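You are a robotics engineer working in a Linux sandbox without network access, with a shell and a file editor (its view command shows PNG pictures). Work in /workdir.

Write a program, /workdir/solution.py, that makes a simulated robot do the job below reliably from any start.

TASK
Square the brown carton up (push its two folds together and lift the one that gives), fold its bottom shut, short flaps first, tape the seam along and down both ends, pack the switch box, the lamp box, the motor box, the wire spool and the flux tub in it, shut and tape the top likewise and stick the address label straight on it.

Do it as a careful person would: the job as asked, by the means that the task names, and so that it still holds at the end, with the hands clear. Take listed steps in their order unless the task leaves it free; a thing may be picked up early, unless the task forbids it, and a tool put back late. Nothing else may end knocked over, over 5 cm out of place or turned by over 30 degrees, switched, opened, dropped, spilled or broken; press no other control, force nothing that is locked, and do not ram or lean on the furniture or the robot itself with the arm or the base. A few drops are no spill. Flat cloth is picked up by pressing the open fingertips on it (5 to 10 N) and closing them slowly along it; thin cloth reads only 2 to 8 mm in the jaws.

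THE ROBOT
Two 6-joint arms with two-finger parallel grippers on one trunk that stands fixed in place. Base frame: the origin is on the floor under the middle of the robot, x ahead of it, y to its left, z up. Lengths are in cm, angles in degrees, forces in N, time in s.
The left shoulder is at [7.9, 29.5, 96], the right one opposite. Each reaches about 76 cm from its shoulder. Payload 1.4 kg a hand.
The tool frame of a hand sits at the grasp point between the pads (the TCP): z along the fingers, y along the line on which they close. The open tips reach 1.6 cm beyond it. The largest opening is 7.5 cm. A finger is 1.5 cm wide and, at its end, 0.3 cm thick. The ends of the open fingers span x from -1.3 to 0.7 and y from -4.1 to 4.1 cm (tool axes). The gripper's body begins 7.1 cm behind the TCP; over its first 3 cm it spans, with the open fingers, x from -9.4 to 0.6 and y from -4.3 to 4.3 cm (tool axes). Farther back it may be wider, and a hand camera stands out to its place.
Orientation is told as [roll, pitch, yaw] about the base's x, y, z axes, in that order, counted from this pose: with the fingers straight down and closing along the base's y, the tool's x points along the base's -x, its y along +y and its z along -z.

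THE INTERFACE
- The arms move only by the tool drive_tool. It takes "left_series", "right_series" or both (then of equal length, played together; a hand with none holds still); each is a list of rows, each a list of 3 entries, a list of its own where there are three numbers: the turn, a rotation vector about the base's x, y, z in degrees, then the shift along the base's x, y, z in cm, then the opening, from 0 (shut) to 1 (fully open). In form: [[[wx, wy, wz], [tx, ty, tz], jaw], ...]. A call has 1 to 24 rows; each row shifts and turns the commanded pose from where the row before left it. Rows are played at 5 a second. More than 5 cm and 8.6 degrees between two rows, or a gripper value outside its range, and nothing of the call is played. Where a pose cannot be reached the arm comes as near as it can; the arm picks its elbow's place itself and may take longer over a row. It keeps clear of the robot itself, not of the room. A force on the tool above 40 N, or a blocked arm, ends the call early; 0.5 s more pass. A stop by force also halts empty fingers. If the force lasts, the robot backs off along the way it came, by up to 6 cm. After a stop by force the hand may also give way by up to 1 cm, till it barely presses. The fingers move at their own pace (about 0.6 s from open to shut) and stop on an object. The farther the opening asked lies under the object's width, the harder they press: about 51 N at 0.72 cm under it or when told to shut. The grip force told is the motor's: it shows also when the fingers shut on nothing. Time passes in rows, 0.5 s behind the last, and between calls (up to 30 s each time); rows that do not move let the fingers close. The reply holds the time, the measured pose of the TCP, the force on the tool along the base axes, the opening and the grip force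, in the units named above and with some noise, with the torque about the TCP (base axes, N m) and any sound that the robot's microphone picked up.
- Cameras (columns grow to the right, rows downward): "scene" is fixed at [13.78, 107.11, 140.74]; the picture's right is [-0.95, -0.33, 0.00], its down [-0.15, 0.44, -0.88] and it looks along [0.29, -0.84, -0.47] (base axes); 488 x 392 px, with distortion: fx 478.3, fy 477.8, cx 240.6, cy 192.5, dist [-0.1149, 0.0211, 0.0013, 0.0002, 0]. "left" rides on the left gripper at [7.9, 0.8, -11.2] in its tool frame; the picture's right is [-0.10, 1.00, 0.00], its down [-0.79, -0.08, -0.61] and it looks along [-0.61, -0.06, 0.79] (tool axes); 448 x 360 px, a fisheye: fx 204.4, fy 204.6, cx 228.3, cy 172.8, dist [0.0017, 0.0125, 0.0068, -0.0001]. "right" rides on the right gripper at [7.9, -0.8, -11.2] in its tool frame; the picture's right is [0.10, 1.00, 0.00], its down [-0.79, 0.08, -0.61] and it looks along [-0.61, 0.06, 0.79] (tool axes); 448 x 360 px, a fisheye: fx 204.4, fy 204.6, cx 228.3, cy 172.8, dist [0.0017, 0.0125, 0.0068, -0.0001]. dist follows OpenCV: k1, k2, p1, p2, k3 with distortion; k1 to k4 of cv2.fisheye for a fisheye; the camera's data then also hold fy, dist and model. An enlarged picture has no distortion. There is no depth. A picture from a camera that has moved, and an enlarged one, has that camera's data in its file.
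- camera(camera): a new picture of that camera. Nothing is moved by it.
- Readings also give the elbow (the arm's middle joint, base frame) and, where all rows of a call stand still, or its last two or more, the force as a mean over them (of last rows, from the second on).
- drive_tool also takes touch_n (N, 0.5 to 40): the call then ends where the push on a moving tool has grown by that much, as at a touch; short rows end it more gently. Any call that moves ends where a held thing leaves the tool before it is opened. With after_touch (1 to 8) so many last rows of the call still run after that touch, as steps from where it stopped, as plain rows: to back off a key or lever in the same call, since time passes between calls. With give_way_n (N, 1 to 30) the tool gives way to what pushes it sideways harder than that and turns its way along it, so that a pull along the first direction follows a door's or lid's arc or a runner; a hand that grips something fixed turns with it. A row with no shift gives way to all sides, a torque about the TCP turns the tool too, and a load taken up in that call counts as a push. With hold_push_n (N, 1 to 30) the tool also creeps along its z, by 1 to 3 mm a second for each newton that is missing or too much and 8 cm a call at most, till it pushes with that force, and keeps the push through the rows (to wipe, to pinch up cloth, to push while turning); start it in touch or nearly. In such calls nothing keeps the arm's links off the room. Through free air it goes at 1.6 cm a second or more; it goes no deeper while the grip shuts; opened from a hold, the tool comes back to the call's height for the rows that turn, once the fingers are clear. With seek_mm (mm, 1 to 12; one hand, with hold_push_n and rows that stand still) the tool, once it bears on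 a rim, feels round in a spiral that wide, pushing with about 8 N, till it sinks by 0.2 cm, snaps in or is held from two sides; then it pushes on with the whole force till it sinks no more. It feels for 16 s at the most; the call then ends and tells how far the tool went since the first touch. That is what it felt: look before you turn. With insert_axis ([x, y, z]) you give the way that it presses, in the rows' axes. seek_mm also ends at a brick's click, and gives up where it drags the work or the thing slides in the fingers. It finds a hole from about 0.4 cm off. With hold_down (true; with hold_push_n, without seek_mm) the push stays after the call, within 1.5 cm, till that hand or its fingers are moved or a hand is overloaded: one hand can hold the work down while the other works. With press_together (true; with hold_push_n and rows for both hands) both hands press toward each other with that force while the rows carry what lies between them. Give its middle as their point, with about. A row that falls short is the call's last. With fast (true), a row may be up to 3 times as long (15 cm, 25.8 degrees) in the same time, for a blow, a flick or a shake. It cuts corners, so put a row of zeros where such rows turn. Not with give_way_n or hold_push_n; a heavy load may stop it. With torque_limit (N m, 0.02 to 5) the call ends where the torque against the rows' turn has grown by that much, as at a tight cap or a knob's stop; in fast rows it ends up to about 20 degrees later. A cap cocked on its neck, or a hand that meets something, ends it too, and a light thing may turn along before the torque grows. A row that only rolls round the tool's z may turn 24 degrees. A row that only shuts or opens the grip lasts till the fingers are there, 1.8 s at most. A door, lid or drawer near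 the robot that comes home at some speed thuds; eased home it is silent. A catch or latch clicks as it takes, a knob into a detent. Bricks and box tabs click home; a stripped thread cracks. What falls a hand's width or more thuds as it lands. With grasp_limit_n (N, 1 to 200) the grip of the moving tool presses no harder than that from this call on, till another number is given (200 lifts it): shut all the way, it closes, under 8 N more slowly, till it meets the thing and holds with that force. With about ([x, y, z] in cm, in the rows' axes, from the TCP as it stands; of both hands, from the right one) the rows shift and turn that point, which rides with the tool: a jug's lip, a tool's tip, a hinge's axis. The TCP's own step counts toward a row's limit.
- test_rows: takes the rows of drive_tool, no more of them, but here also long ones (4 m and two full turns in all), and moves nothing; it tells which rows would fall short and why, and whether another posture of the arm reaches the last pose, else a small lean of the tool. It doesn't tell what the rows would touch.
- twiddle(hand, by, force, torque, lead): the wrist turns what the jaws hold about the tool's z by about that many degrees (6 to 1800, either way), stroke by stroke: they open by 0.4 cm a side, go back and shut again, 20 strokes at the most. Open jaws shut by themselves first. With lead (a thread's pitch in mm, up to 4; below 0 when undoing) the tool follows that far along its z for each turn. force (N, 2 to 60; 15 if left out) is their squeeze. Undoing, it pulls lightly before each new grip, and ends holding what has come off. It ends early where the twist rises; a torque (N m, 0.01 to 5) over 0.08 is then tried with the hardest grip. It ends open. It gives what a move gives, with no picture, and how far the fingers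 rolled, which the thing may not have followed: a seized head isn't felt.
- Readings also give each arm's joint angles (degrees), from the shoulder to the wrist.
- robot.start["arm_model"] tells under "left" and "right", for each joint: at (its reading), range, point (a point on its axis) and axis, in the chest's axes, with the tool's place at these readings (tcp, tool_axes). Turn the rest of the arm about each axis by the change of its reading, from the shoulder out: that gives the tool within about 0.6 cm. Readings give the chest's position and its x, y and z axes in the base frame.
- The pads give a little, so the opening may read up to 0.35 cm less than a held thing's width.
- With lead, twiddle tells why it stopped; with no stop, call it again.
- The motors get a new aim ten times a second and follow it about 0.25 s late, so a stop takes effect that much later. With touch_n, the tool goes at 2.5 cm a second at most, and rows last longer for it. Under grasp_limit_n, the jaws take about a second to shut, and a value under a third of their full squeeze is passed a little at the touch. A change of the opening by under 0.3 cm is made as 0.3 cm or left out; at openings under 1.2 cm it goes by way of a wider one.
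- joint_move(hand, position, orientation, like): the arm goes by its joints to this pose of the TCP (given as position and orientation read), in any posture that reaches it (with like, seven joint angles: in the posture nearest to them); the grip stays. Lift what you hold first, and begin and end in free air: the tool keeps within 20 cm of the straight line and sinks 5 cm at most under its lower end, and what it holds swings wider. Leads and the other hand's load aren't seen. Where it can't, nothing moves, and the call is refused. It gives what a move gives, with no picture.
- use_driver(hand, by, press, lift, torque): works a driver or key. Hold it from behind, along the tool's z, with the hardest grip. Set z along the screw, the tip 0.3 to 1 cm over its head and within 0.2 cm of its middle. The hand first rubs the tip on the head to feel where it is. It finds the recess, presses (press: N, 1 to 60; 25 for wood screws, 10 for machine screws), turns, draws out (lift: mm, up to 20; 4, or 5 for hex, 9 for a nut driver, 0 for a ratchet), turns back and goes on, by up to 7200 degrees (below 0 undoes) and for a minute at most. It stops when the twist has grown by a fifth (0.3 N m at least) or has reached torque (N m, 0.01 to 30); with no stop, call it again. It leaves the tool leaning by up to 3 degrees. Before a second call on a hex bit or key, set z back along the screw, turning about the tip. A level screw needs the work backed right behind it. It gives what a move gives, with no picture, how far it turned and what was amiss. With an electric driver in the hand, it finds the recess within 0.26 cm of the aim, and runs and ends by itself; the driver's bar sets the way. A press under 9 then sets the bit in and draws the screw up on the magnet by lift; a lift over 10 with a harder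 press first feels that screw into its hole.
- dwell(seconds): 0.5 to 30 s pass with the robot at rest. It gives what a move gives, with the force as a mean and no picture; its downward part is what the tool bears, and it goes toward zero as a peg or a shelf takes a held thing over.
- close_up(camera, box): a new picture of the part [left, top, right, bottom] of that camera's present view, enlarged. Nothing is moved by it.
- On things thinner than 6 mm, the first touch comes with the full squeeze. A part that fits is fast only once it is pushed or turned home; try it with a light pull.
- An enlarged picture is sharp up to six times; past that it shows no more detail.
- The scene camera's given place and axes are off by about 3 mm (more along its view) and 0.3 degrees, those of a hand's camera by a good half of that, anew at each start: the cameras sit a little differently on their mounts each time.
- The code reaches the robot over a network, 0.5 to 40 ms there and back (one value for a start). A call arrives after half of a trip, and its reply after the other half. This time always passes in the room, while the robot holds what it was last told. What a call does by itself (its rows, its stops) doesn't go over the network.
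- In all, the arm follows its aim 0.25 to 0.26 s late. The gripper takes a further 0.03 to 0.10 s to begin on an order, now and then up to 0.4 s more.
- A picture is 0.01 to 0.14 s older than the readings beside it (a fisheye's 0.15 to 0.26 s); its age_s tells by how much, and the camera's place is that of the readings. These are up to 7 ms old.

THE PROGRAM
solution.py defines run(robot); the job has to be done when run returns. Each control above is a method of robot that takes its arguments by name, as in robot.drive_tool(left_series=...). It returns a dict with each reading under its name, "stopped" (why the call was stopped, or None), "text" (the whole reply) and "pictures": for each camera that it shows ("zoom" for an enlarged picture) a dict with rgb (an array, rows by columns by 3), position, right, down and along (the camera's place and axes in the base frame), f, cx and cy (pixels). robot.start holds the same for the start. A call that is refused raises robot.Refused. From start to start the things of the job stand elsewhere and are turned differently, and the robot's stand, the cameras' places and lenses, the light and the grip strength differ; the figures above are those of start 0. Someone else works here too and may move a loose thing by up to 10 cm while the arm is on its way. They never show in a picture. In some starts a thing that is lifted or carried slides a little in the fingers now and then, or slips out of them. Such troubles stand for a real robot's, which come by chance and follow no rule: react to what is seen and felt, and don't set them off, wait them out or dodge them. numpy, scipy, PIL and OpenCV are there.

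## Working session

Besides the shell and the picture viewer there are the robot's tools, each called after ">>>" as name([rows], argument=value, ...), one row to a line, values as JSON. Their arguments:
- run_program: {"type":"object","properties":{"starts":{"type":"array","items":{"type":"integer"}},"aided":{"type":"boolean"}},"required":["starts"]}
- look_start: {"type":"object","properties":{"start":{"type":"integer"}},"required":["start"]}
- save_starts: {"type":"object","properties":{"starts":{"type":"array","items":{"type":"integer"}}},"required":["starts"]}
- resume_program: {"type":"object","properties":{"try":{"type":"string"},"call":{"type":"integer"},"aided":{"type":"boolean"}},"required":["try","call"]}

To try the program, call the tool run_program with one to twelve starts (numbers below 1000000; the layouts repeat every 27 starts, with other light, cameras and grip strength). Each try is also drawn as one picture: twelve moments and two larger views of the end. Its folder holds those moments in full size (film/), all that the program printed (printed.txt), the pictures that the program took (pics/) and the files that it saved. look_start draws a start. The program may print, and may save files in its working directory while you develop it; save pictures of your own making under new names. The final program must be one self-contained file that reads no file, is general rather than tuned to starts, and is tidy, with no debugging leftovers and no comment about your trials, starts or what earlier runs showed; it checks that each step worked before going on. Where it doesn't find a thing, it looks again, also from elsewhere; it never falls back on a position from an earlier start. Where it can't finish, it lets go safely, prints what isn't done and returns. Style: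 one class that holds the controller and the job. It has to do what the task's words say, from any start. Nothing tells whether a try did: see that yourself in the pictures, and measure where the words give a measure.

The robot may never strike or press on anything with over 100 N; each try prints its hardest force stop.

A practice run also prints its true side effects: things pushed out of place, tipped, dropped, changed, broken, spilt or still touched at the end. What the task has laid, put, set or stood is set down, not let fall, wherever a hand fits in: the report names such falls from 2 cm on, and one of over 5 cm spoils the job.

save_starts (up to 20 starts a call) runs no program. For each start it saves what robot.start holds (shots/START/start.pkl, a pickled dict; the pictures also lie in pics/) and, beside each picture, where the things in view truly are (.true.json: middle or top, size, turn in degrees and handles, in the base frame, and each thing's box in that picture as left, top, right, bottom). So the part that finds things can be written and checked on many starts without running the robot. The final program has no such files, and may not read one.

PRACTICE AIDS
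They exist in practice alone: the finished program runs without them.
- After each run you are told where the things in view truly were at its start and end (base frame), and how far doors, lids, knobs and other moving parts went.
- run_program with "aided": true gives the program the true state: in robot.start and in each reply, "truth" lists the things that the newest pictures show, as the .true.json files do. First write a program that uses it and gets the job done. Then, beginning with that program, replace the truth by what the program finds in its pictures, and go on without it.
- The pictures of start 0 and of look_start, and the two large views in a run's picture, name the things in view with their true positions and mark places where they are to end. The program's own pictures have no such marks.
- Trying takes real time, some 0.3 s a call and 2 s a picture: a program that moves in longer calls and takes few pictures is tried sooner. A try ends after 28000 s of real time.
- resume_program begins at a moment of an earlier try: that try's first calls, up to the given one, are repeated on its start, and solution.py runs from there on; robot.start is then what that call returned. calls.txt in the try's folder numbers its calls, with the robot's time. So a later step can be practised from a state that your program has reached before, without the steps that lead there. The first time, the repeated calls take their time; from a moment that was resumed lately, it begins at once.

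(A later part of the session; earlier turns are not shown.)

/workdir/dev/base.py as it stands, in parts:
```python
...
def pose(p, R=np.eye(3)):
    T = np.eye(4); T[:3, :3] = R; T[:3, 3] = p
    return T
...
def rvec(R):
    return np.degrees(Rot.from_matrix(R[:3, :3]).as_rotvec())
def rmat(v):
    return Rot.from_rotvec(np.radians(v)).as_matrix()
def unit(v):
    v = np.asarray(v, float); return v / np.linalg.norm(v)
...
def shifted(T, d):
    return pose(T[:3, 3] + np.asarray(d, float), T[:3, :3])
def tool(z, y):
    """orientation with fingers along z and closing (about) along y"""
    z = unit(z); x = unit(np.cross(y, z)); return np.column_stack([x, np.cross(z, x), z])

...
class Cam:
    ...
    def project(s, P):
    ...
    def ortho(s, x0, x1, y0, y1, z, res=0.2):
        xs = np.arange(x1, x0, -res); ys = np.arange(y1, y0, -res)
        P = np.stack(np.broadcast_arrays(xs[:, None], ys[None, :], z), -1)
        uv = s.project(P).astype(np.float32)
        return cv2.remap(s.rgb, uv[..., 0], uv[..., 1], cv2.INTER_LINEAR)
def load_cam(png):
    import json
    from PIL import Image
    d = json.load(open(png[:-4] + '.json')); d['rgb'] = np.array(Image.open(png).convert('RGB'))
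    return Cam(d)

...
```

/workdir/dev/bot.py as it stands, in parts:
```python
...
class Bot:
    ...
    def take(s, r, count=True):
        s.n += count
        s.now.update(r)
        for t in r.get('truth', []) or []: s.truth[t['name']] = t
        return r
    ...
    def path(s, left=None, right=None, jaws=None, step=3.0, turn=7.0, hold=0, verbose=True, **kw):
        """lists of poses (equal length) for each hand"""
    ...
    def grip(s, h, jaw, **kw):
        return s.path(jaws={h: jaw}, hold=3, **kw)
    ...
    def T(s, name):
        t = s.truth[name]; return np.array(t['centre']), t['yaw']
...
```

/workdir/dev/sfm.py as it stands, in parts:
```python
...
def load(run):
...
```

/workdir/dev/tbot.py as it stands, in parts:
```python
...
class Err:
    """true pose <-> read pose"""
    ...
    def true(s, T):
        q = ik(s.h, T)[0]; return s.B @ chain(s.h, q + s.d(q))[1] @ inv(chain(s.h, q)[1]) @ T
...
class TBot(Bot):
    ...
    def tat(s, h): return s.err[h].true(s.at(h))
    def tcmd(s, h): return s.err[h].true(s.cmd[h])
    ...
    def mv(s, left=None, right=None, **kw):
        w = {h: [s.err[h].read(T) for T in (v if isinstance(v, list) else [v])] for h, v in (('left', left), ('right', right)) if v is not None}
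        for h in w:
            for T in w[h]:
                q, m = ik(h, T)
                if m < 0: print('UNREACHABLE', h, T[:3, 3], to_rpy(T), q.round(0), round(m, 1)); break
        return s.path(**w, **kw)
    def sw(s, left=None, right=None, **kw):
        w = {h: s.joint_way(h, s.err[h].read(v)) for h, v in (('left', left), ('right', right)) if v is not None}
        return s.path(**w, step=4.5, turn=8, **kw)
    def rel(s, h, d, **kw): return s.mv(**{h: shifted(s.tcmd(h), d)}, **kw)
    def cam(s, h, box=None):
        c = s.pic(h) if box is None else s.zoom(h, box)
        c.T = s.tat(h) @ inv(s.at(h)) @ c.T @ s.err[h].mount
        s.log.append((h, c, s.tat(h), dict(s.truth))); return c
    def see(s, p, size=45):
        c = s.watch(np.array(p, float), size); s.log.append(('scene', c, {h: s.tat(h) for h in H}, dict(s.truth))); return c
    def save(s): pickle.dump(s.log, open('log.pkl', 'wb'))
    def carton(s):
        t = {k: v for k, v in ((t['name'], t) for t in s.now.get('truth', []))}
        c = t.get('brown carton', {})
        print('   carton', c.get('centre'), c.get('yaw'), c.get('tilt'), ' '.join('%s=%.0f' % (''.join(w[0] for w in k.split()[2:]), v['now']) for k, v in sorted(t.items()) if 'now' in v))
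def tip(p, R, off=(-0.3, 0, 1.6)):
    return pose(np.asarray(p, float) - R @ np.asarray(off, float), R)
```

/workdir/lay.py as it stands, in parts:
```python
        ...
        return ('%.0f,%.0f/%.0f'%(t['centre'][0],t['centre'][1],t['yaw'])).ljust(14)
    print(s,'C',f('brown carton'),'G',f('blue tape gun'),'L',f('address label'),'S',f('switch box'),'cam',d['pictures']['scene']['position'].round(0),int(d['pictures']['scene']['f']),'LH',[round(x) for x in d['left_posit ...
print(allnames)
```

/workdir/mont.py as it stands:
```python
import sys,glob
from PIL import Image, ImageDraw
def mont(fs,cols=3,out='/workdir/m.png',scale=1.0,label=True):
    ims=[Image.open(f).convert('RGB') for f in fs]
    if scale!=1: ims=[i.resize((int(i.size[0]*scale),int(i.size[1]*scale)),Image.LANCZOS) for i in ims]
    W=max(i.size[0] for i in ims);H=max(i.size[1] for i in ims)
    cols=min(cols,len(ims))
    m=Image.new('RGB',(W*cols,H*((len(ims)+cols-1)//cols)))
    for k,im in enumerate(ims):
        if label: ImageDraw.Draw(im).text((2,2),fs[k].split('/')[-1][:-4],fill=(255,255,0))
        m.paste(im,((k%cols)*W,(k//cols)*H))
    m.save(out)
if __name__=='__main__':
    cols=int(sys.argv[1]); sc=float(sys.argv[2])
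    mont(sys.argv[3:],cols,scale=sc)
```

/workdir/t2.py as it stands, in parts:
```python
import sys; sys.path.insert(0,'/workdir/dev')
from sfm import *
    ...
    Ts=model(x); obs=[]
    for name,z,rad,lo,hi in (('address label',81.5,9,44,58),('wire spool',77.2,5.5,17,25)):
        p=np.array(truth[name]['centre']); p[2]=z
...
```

View /workdir/m.png

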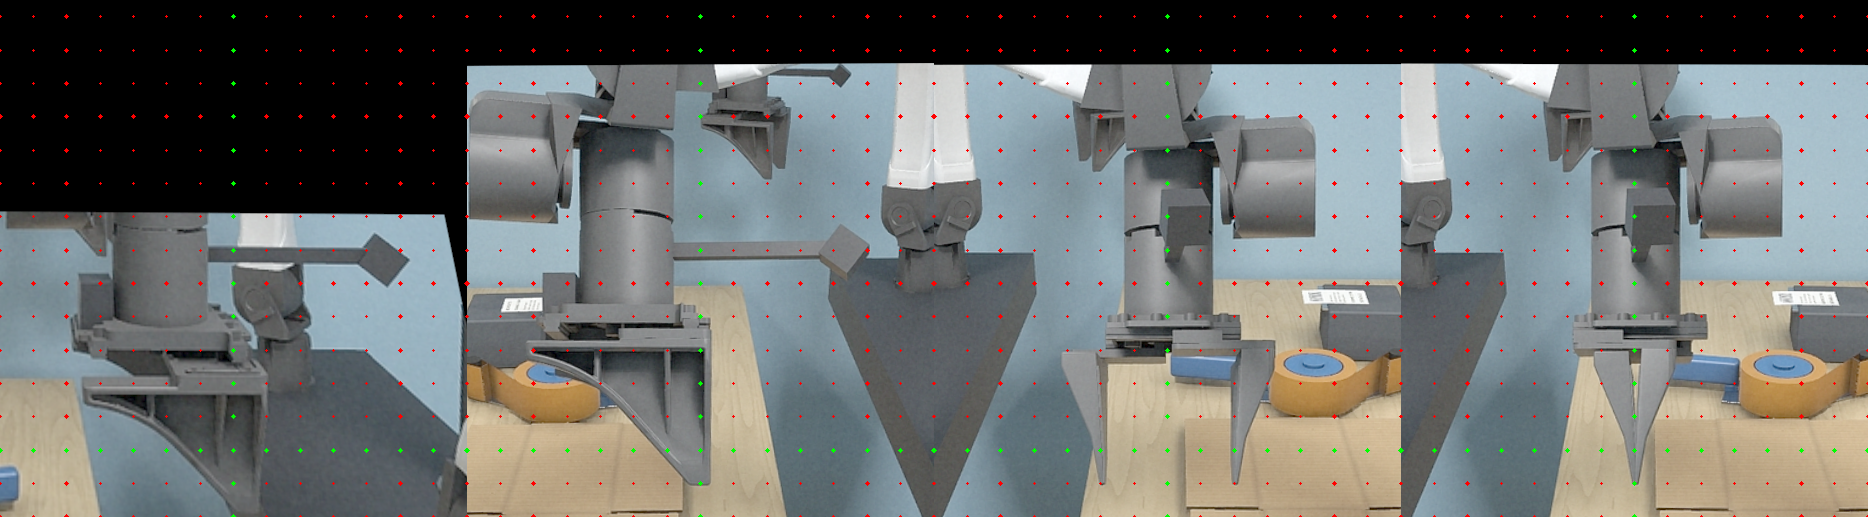

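```bash
cd /workdir; head -12 runs/009_start1/printed.txt; python3 mont.py 3 1.2 $(ls runs/009_start1/pics/*zoom.png | head -3)
```

```text
variant 1
#1 t3  l [49.4 29.  86.4] [-25. -10.   0.] e [-0.1 -0.2  0.1] [-0.  0.  0.] F [ 4.9  0.9 -0.2] w 0.0 
#1 t3  r [ 47.6 -12.9  87.5] [ 35. -15.  10.] e [0.  0.1 0.3] [-0. -0. -0.] F [2.  0.3 1.4] w 0.0 
#2 t4  l [49.5 28.2 77.7] [-25. -10.   0.] e [0.1 0.  0.3] [-0. -0.  0.] F [1.2 0.8 0.8] w 0.0 
#2 t4  r [ 47.7 -12.8  77.8] [ 35. -15.  10.] e [0.1 0.2 0.7] [ 0. -0. -0.] F [-0.4  1.6  2.1] w 0.0 
#3 t5  l [49.5 28.2 77.6] [-25. -10.   0.] e [0. 0. 0.] [0. 0. 0.] F [ 4.6  0.7 -0.8] w 0.0 stopped in row 2 (left hand): the force on the tool changed by as much as was asked; the commanded pose now lies on the row's line, as far along as the tool got
#4 t7  r [ 47.6 -12.8  77.9] [ 36. -15.  10.] e [0. 0. 0.] [0. 0. 0.] F [-0.1  0.5  0.1] w 0.0 stopped in row 3 (right hand): the force on the tool changed by as much as was asked; the commanded pose now lies on the row's line, as far along as the tool got
#6 t8  l [49.6 26.9 75.7] [-25. -10.   0.] e [ 0.1 -0.1  0.2] [-0. -0.  0.] F [1.  0.9 1. ] w 0.0 
#6 t8  r [ 47.9 -10.8  77. ] [ 37. -16.  10.] e [0.3 0.4 1.6] [ 2. -1.  0.] F [-2.6 -1.5  5.4] w 0.0 
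   carton [52.3, 15.6, 74.2] -91.0 0 bbf=0 bw=178 fbf=0 lbf=0 ltf=0 lw=2
#7 t10  l [49.6 26.9 75.6] [-25. -10.   0.] e [ 0.1 -0.1  0.2] [-0. -0.  0.] F [-2.   0.3  0.7] w 0.0 
#7 t10  r [ 47.8 -10.7  77. ] [ 36. -16.  10.] e [-0.2 -0.2 -0.4] [ 0.  0. -0.] F [-5.6 -0.5  0.4] w 0.0 
```

View /workdir/m.png

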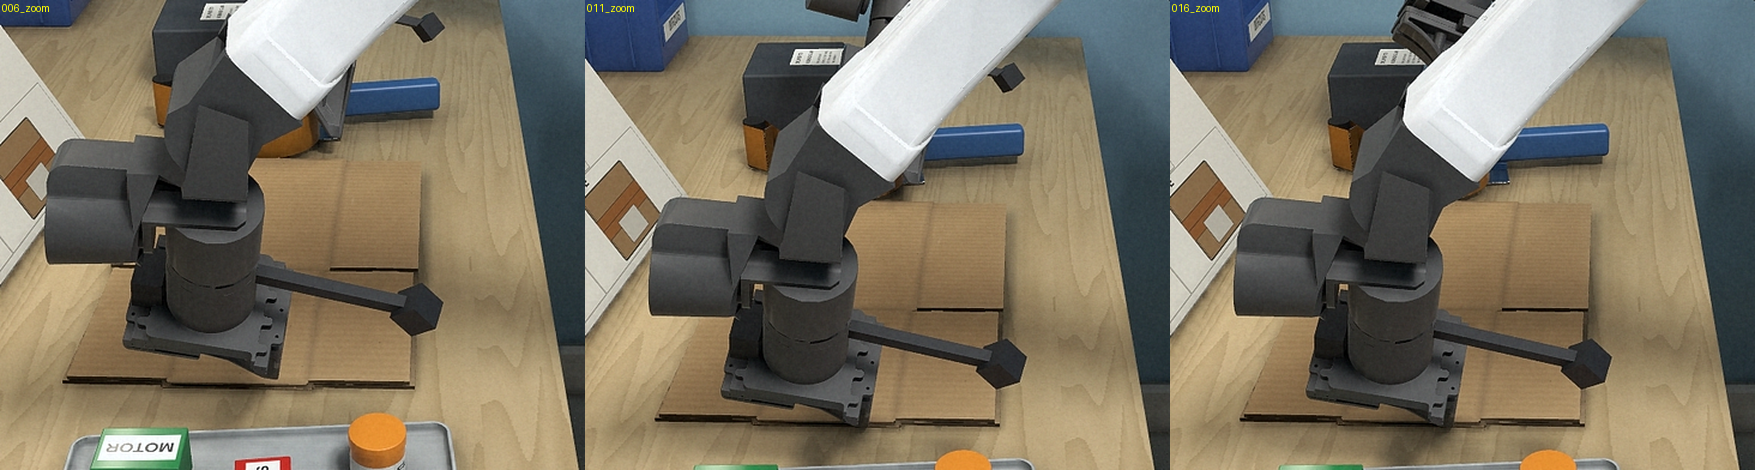

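```bash
cd /workdir; cat > t.py <<'E'
import sys; sys.path.insert(0,'/workdir/dev')
from tbot import *
from PIL import Image
import json
outs=[]
for s in range(27):
    c=load_cam(f'shots/{s}/pics/000_scene.png'); res=.38
    o=c.ortho(10,90,-60,65,74,res).copy()
    th={}
    for k in ['scene','left','right']:
        for t in json.load(open(f'shots/{s}/pics/000_{k}.true.json'))['things']: th[t['name']]=t
    def px(p): return (int((65-p[1])/res),int((90-p[0])/res))
    def rect(n,x0,x1,y0,y1,col):
        if n in th:
            t=th[n];T=pose(t['centre'],rot(Z,t['yaw']))
            cv2.polylines(o,[np.array([px(p) for p in app(T,[[x0,y0,0],[x1,y0,0],[x1,y1,0],[x0,y1,0]])])],True,col,1)
    rect('brown carton',-10.5,25.5,-13,13,(255,0,255)); rect('blue tape gun',-15.3,15.3,-6.2,6.2,(0,255,255)); rect('order tray',-8.5,8.5,-13,13,(0,255,0));rect('address label',-2.8,2.8,-4.5,4.5,(255,255,0))
    for x in (20,30,40,50,60,70): cv2.line(o,px((x,65)),px((x,61)),(255,0,0),1); cv2.circle(o,px((x,0)),1,(255,0,0),-1)
    cv2.putText(o,str(s),(300,15),0,.5,(255,255,0),1)
    outs.append(o)
outs+=[o*0]*3
Image.fromarray(np.vstack([np.hstack(outs[i:i+6]) for i in range(0,30,6)])).save('m.png')
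E
python3 t.py
```

```text
(no output)
```

View /workdir/m.png

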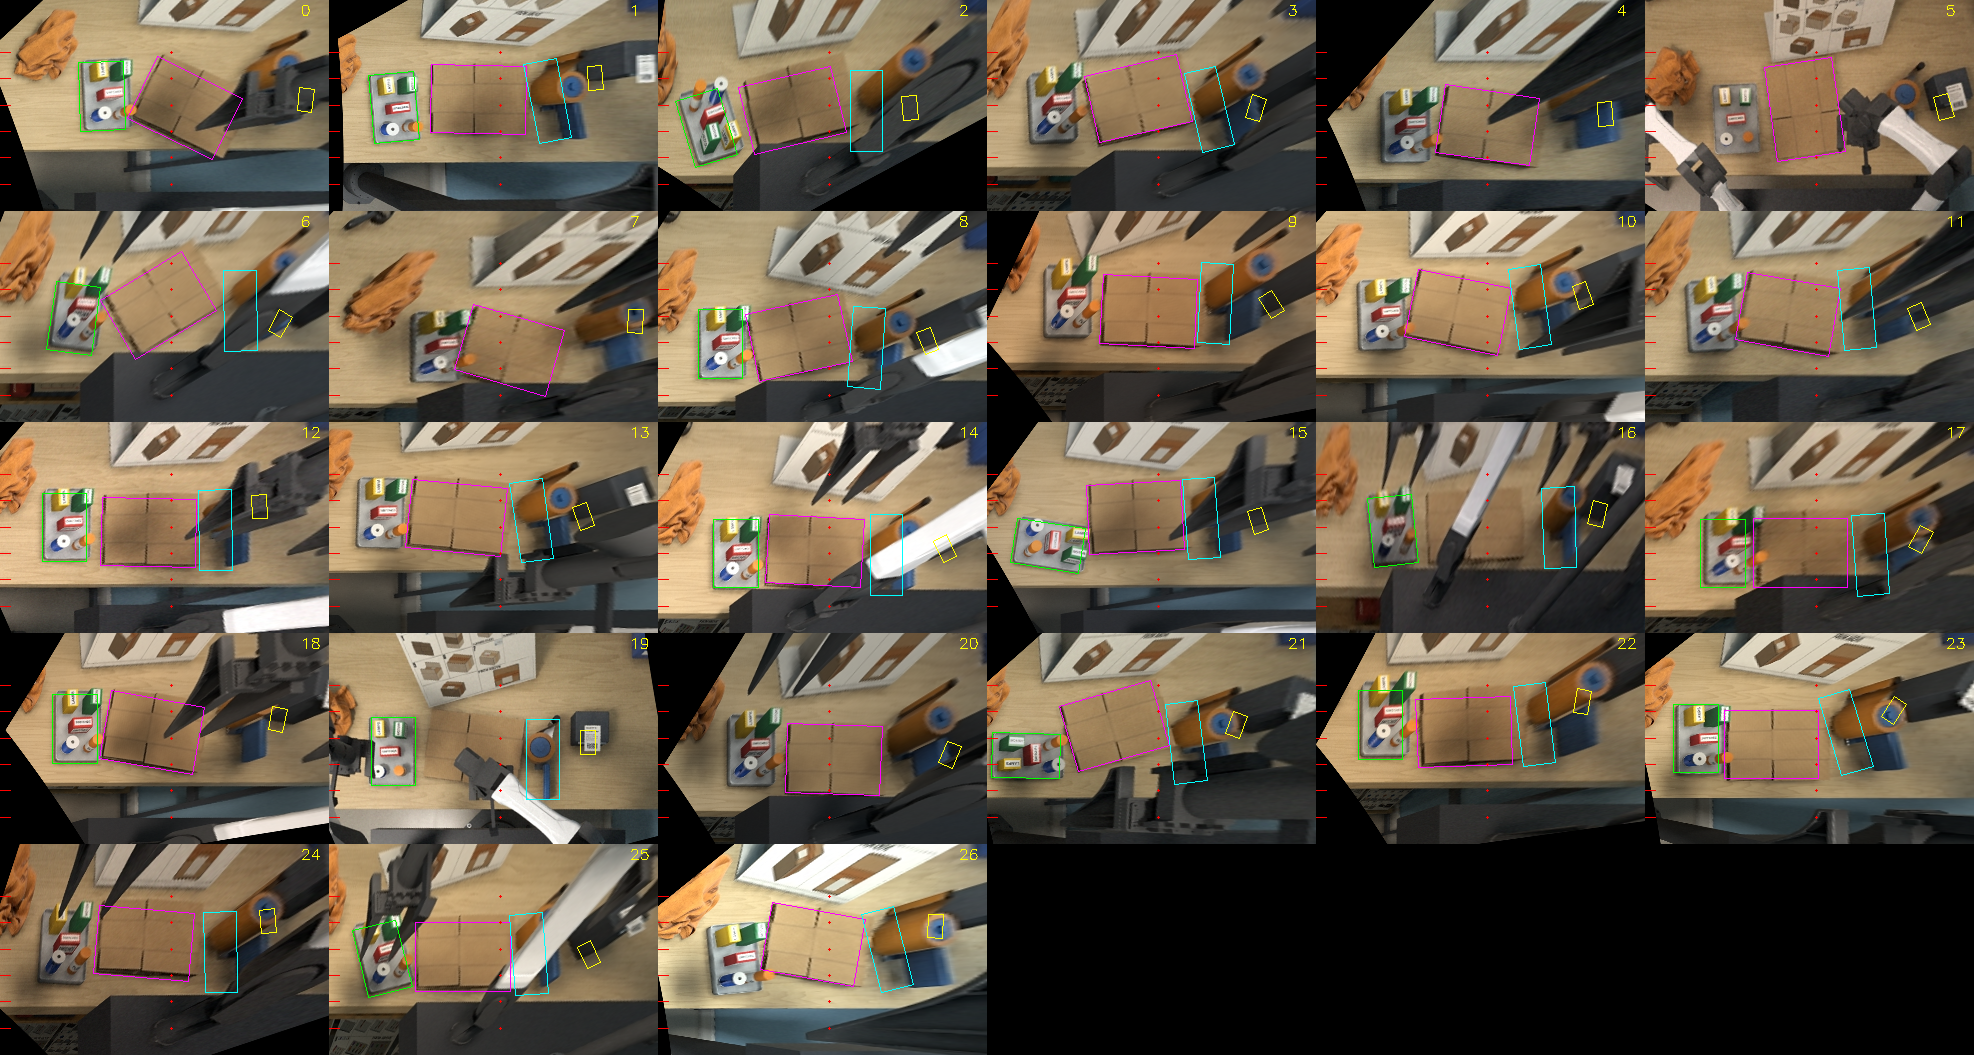

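```bash
cd /workdir; cat > t.py <<'E'
import sys; sys.path.insert(0,'/workdir/dev')
from tbot import *
from PIL import Image
log,sc,truth=pickle.load(open('runs/007_start1/cal.pkl','rb')); x,Ts=pickle.load(open('runs/007_start1/T2.pkl','rb'))
mount=inv(log[0][2])@Cam(log[0][4]).T; e=Err('right',x)
G=pose([51.7,-18.1,0],rot(Z,11)); outs=[]
def view(c,z):
    res=.04; u=np.arange(18,-17,-res); w=np.arange(8,-8,-res)
    P=np.zeros((len(u),len(w),3)); P[...,0]=u[:,None]; P[...,1]=w[None]; P[...,2]=z
    uv=c.project(app(G,P)).astype(np.float32); o=cv2.remap(c.rgb,uv[...,0],uv[...,1],cv2.INTER_CUBIC)
    for a in range(-16,18):
        for b in range(-7,8): cv2.circle(o,(int((8-b)/res),int((18-a)/res)),2 if a%5==0 and b%5==0 else 1,(255,0,0) if a*b else (0,255,0),-1)
    return o
for f,z in (('010_zoom',79.5),('011_zoom',79.5),('005_right',79.0),('010_zoom',74.3)):
    c=load_cam(f'runs/006_start1/pics/{f}.png'); c.T=e.true(c.T@inv(mount))@mount@e.mount
    outs.append(view(c,z))
Image.fromarray(np.hstack(outs)).save('m.png')
E
python3 t.py
```

```text
(no output)
```

View /workdir/m.png

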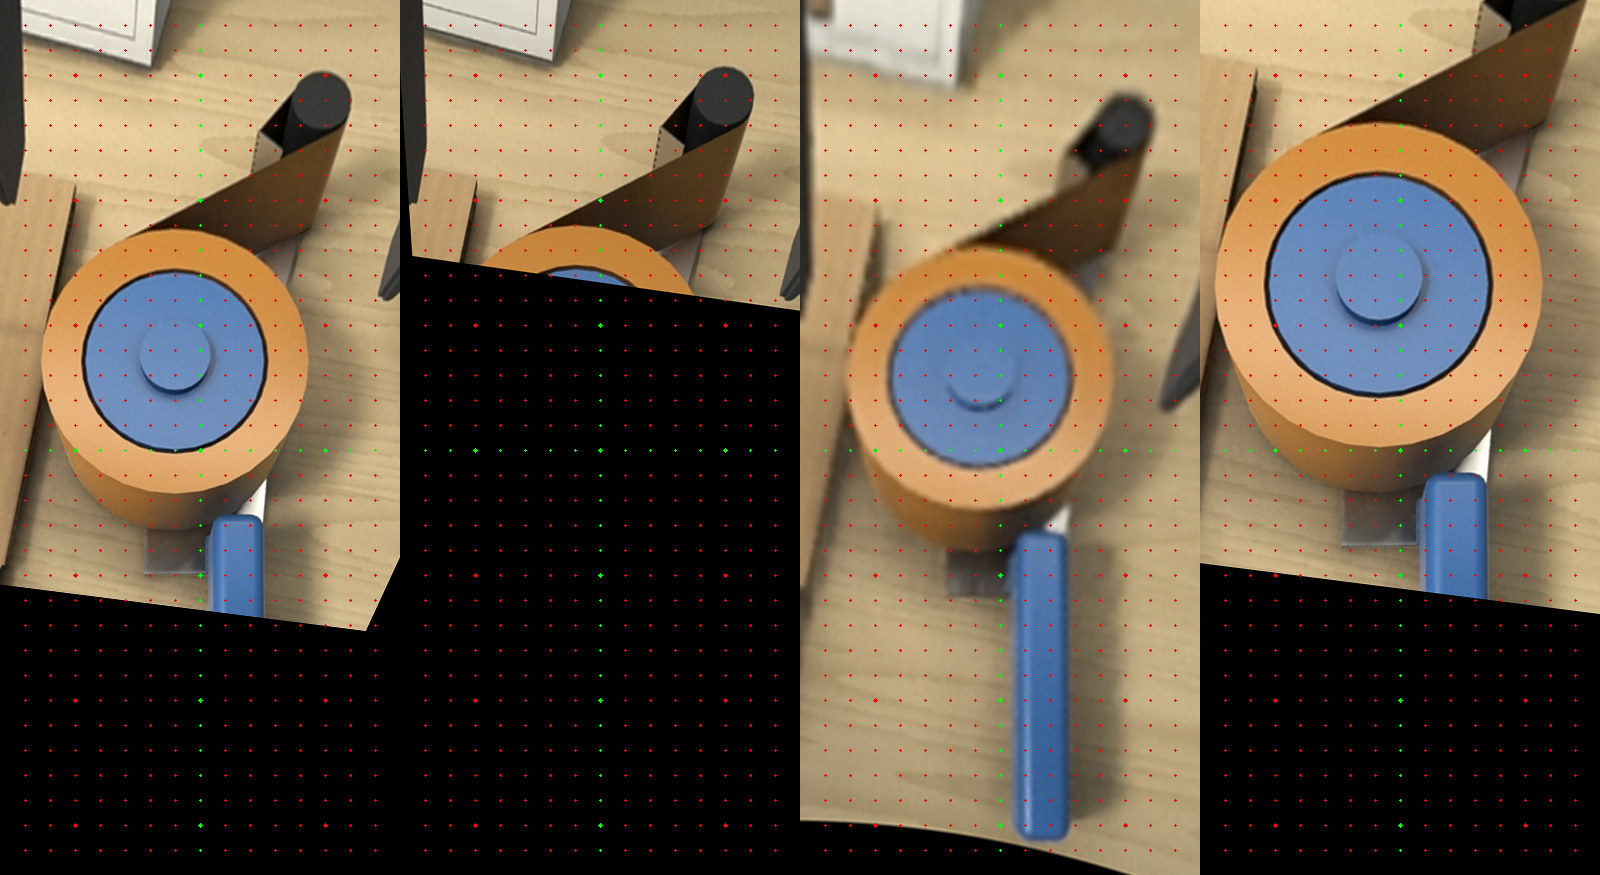

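```bash
cd /workdir; cat >> dev/tbot.py <<'E'
ROLLER = np.array([14.1, -5.0, 0])
def grasp_in_gun(alpha, gx=-7.5, gz=-0.5, flip=False):
    a = np.radians(alpha)
    return pose([gx, -1.85, gz], tool([np.cos(a), 0, -np.sin(a)], -Y if flip else Y))
def gun_at(p, u, up, beta):
    """gun pose with the roller's middle at p, travelling along u on a face with normal up, handle leaning ahead by beta"""
    b = np.radians(beta); n = -up * np.cos(b) - u * np.sin(b); a = np.cross(up, u)
    R = np.column_stack([n, np.cross(a, n), a]); return pose(p - R @ ROLLER, R)
E
cat > t.py <<'E'
import sys; sys.path.insert(0,'/workdir/dev')
from tbot import *
def margin(h,c,psi,top,G,b0,b1):
    u=rot(Z,psi)@X; c=np.array([*c,0.])
    pts=[(-11.7,top-5,b0),(-11.7,top+1.2,b0),(0,top+1.2,b1),(11.7,top+1.2,b1+10),(11.7,top-5,b1+10),(11.7,top-5,30)]
    return min(ik(h,gun_at(c+u*s+Z*z,u,Z,b)@G)[1] for s,z,b in pts)
for top in (85.9,93.4):
  for flip in (False,True):
    for c in ((36,0),(36,12),(44,0),(44,14)):
        best=[]
        for psi in range(-180,180,15):
            for al in (40,55,70,85,100):
                for b0 in (10,25):
                    best.append((round(margin('right',c,psi,top,grasp_in_gun(al,flip=flip),b0,40)),psi,al,b0))
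        best.sort(reverse=True); print(top,flip,c,best[:7])
E
python3 t.py
```

```text
85.9 False (36, 0) [(14, -150, 55, 25), (12, -150, 40, 25), (8, -150, 70, 25), (-1, -165, 55, 25), (-1, -165, 55, 10), (-3, -135, 40, 25), (-8, -165, 70, 25)]
85.9 False (36, 12) [(8, -150, 70, 25), (6, -150, 55, 25), (3, -150, 40, 25), (-13, -150, 85, 25), (-13, -150, 85, 10), (-13, -165, 55, 25), (-13, -165, 55, 10)]
85.9 False (44, 0) [(8, -165, 40, 25), (5, -165, 70, 25), (5, -165, 55, 25), (-5, -165, 85, 25), (-5, -165, 85, 10), (-6, -150, 40, 25), (-10, -150, 55, 25)]
85.9 False (44, 14) [(-6, -165, 55, 25), (-8, -165, 40, 25), (-11, -165, 70, 25), (-19, -150, 85, 25), (-22, -180, 55, 25), (-22, -180, 55, 10), (-23, -150, 70, 25)]
85.9 True (36, 0) [(36, 165, 55, 25), (35, 150, 70, 25), (35, 150, 70, 10), (35, 135, 85, 10), (33, -180, 40, 25), (32, 165, 40, 25), (29, 135, 85, 25)]
85.9 True (36, 12) [(49, 165, 70, 25), (39, 150, 85, 25), (39, 150, 85, 10), (37, 150, 70, 25), (37, 150, 70, 10), (32, 165, 70, 10), (32, 165, 55, 25)]
85.9 True (44, 0) [(46, 150, 70, 25), (40, 150, 70, 10), (37, 150, 55, 25), (35, 165, 55, 25), (35, 135, 85, 25), (35, 135, 85, 10), (35, 135, 70, 25)]
85.9 True (44, 14) [(41, 150, 85, 25), (39, 150, 85, 10), (34, 150, 70, 25), (30, 165, 85, 25), (28, 165, 70, 25), (25, 135, 100, 10), (23, 165, 85, 10)]
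93.4 False (36, 0) [(1, -165, 70, 25), (1, -165, 70, 10), (1, -165, 55, 25), (-3, -150, 55, 25), (-6, -150, 40, 25), (-10, -165, 55, 10), (-11, -165, 40, 25)]
93.4 False (36, 12) [(-5, -150, 70, 25), (-10, -150, 55, 25), (-13, -150, 85, 25), (-13, -165, 55, 25), (-15, -150, 40, 25), (-15, -165, 40, 25), (-17, -150, 85, 10)]
93.4 False (44, 0) [(2, -165, 70, 25), (-2, -165, 55, 25), (-5, -165, 85, 25), (-7, -165, 40, 25), (-12, -180, 55, 25), (-13, -165, 85, 10), (-14, -180, 55, 10)]
93.4 False (44, 14) [(-11, -165, 70, 25), (-16, -165, 55, 25), (-22, -180, 55, 25), (-24, -165, 40, 25), (-24, -180, 70, 25), (-24, -180, 70, 10), (-25, -165, 85, 25)]
93.4 True (36, 0) [(42, 150, 85, 25), (42, 150, 85, 10), (38, 165, 70, 25), (35, 150, 70, 25), (35, 150, 70, 10), (35, 135, 85, 25), (35, 135, 85, 10)]
93.4 True (36, 12) [(48, 150, 85, 25), (47, 150, 85, 10), (46, 165, 85, 25), (35, 135, 100, 25), (35, 135, 100, 10), (34, 165, 85, 10), (32, 165, 70, 25)]
93.4 True (44, 0) [(47, 135, 85, 25), (47, 135, 85, 10), (42, 150, 85, 25), (42, 150, 85, 10), (40, 150, 70, 25), (35, 135, 70, 25), (35, 120, 100, 10)]
93.4 True (44, 14) [(36, 150, 85, 25), (34, 150, 100, 25), (34, 150, 100, 10), (27, 165, 100, 25), (27, 165, 85, 25), (26, 135, 100, 25), (26, 135, 100, 10)]
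```

```bash
cd /workdir; cat >> dev/tbot.py <<'E'
def settle(b, h, T, tol=.15, n=3):
    for _ in range(n):
        A = b.tat(h); d = T[:3, 3] - A[:3, 3]; r = rvec(T[:3, :3] @ A[:3, :3].T)
        if np.linalg.norm(d) < tol and np.linalg.norm(r) < .7: break
        C = b.tcmd(h); b.mv(**{h: pose(C[:3, 3] + np.clip(d, -1, 1), rmat(np.clip(r, -4, 4)) @ C[:3, :3])}, verbose=False)
    print('   settled', h, (b.tat(h)[:3, 3] - T[:3, 3]).round(2))
def look_pose(h, eye, target):
    """a reachable tool pose whose camera at eye looks at target"""
    sg = SIDE[h]; M = pose([7.9, .8 * sg, -11.2], np.column_stack([unit([-.1 * sg, 1, 0]), np.cross(unit([-.61, -.06 * sg, .79]), unit([-.1 * sg, 1, 0])), unit([-.61, -.06 * sg, .79])]))
    u, _, v = np.linalg.svd(M[:3, :3]); M[:3, :3] = u @ v
    d = unit(np.array(target, float) - eye); best = None
    for a in range(0, 360, 10):
        for up in (15, 25):
            T = pose(eye, rot(d, a) @ tool(d, np.cross(d, Z) + 1e-3) @ rot(X, -up)) @ inv(M); m = min(ik(h, T)[1], 3 * (min(app(T, [[0, 0, 2], [-10, 0, -6], [-14, 0, -17]])[:, 2]) - 80))
            if best is None or m > best[0]: best = (m, T)
    return best[1]
def gun_pose(b):
    p, yaw = b.T('blue tape gun'); return pose(p, rot(Z, yaw))
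def zoom_on(b, h, p, size):
    c = b.cam(h); u, v = c.project(np.array(p, float)); w = min(150, c.f * size / np.linalg.norm(c.T[:3, 3] - p) / 2); hh = w * .8
    u = np.clip(u, w, 448 - w); v = np.clip(v, hh, 360 - hh)
    return b.cam(h, [u - w, v - hh, u + w, v + hh])
E
cat > solution.py <<'E'
import sys; sys.path.insert(0,'/workdir/dev')
from tbot import *
def run(robot):
    st=int(os.getcwd().split('start')[-1]); b=TBot(robot,st)
    if st==1:
        RL=rpy(0,-10,0); RR=rpy(15,-25,20)
        b.sw(left=tip([52,21,82],RL),right=tip([52,0,82],RR),jaws={'left':0,'right':0},verbose=False)
        b.mv(left=tip([52,21,73.5],RL),right=tip([52,0,73.5],RR),step=1.5)
        b.mv(left=tip([39,23,73.5],RL),right=tip([39,2,73.5],RR),step=1); b.carton()
        b.mv(left=tip([39,23,80],RL),right=tip([39,2,80],RR),verbose=False); b.see([42,8,76],50); b.carton()
        p,yaw=b.T('brown carton'); x=p[0]; y=p[1]
        RL=rpy(-15,-10,0); RR=rpy(30,-15,10)
        b.mv(left=tip([x,y+11.5,80],RL),right=tip([x,y-27,80],RR),verbose=False)
        b.mv(left=tip([x,y+11.5,73.5],RL),right=tip([x,y-27,73.5],RR),step=1)
        b.mv(left=tip([x,y+10,73.5],RL),right=tip([x,y-24,73.8],RR),step=.5); b.carton(); b.cam('right')
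        for th in (6,12,20,30,45,60,90,120):
            t=np.radians(th); RL=rpy(-15-max(0,th-45)*.45,-10,0); RR=rpy(30+th*.1,-15-th*.15,10); r=13.3
            b.mv(left=tip([x,y+10,73.7],RL),right=tip([x,y-10.5-r*np.cos(t),74.+r*np.sin(t)],RR),step=.7); b.carton()
            if th in (20,60,120): b.see([x,8,80],50)
        b.rel('right',[0,-6,6],step=1); b.carton(); b.rel('right',[0,-12,0],verbose=False);b.carton()
        b.take(robot.dwell(seconds=5)); b.see([x,8,80],50);b.carton()
    else:
        G=gun_pose(b); g=grasp_in_gun(80,-7.5); T=G@g
        b.sw(right=shifted(T,[0,0,10]),jaws={'right':.7},verbose=False); b.mv(right=T,step=1.5); settle(b,'right',T)
        b.grip('right',0); b.rel('right',[0,0,8],step=1,hold=2); b.cam('right'); print(b.truth['blue tape gun'],b.now['right_mean force'],b.now['right_wrist_torque'])
        G2=pose([40,-30,76.9],rot(Z,-75)); T=G2@g
        b.mv(right=shifted(T,[0,0,8]),verbose=False); b.mv(right=T,step=1); b.grip('right',.7); b.rel('right',[0,0,10],verbose=False); b.cam('right'); print(b.truth['blue tape gun'])
        G=gun_pose(b); g=grasp_in_gun(75,-6,flip=True); T=G@g
        b.sw(right=shifted(T,[0,0,10]),verbose=False); b.mv(right=T,step=1.5); settle(b,'right',T); g=inv(G)@b.tat('right')
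        b.grip('right',0); b.rel('right',[0,0,12],step=1,hold=2); b.cam('right'); print(b.truth['blue tape gun'])
        u=rot(Z,150)@X; p0=np.array([56,-2,76.5])
        b.sw(left=look_pose('left',np.array([52,32,88.]),[48,3,77]),verbose=False)
        b.sw(right=gun_at(p0+Z*10,u,Z,35)@g); b.mv(right=gun_at(p0+Z*2,u,Z,35)@g,step=1.5); zoom_on(b,'left',p0+Z*8,35)
        print(b.truth['blue tape gun'], (b.tat('right')@inv(g))[:3,3])
        b.mv(right=gun_at(p0-Z*1.5,u,Z,35)@g,step=.5); b.see(p0+Z*5,30)
        b.mv(right=gun_at(p0-Z*1.5+u*12,u,Z,35)@g,step=.6); b.carton(); zoom_on(b,'left',p0+u*8+Z*3,25)
        b.mv(right=gun_at(p0+Z*3+u*16,u,Z,35)@g,step=.6); b.carton(); zoom_on(b,'left',p0+u*10+Z*3,25)
    b.save()
E
```

```text
(no output)
```

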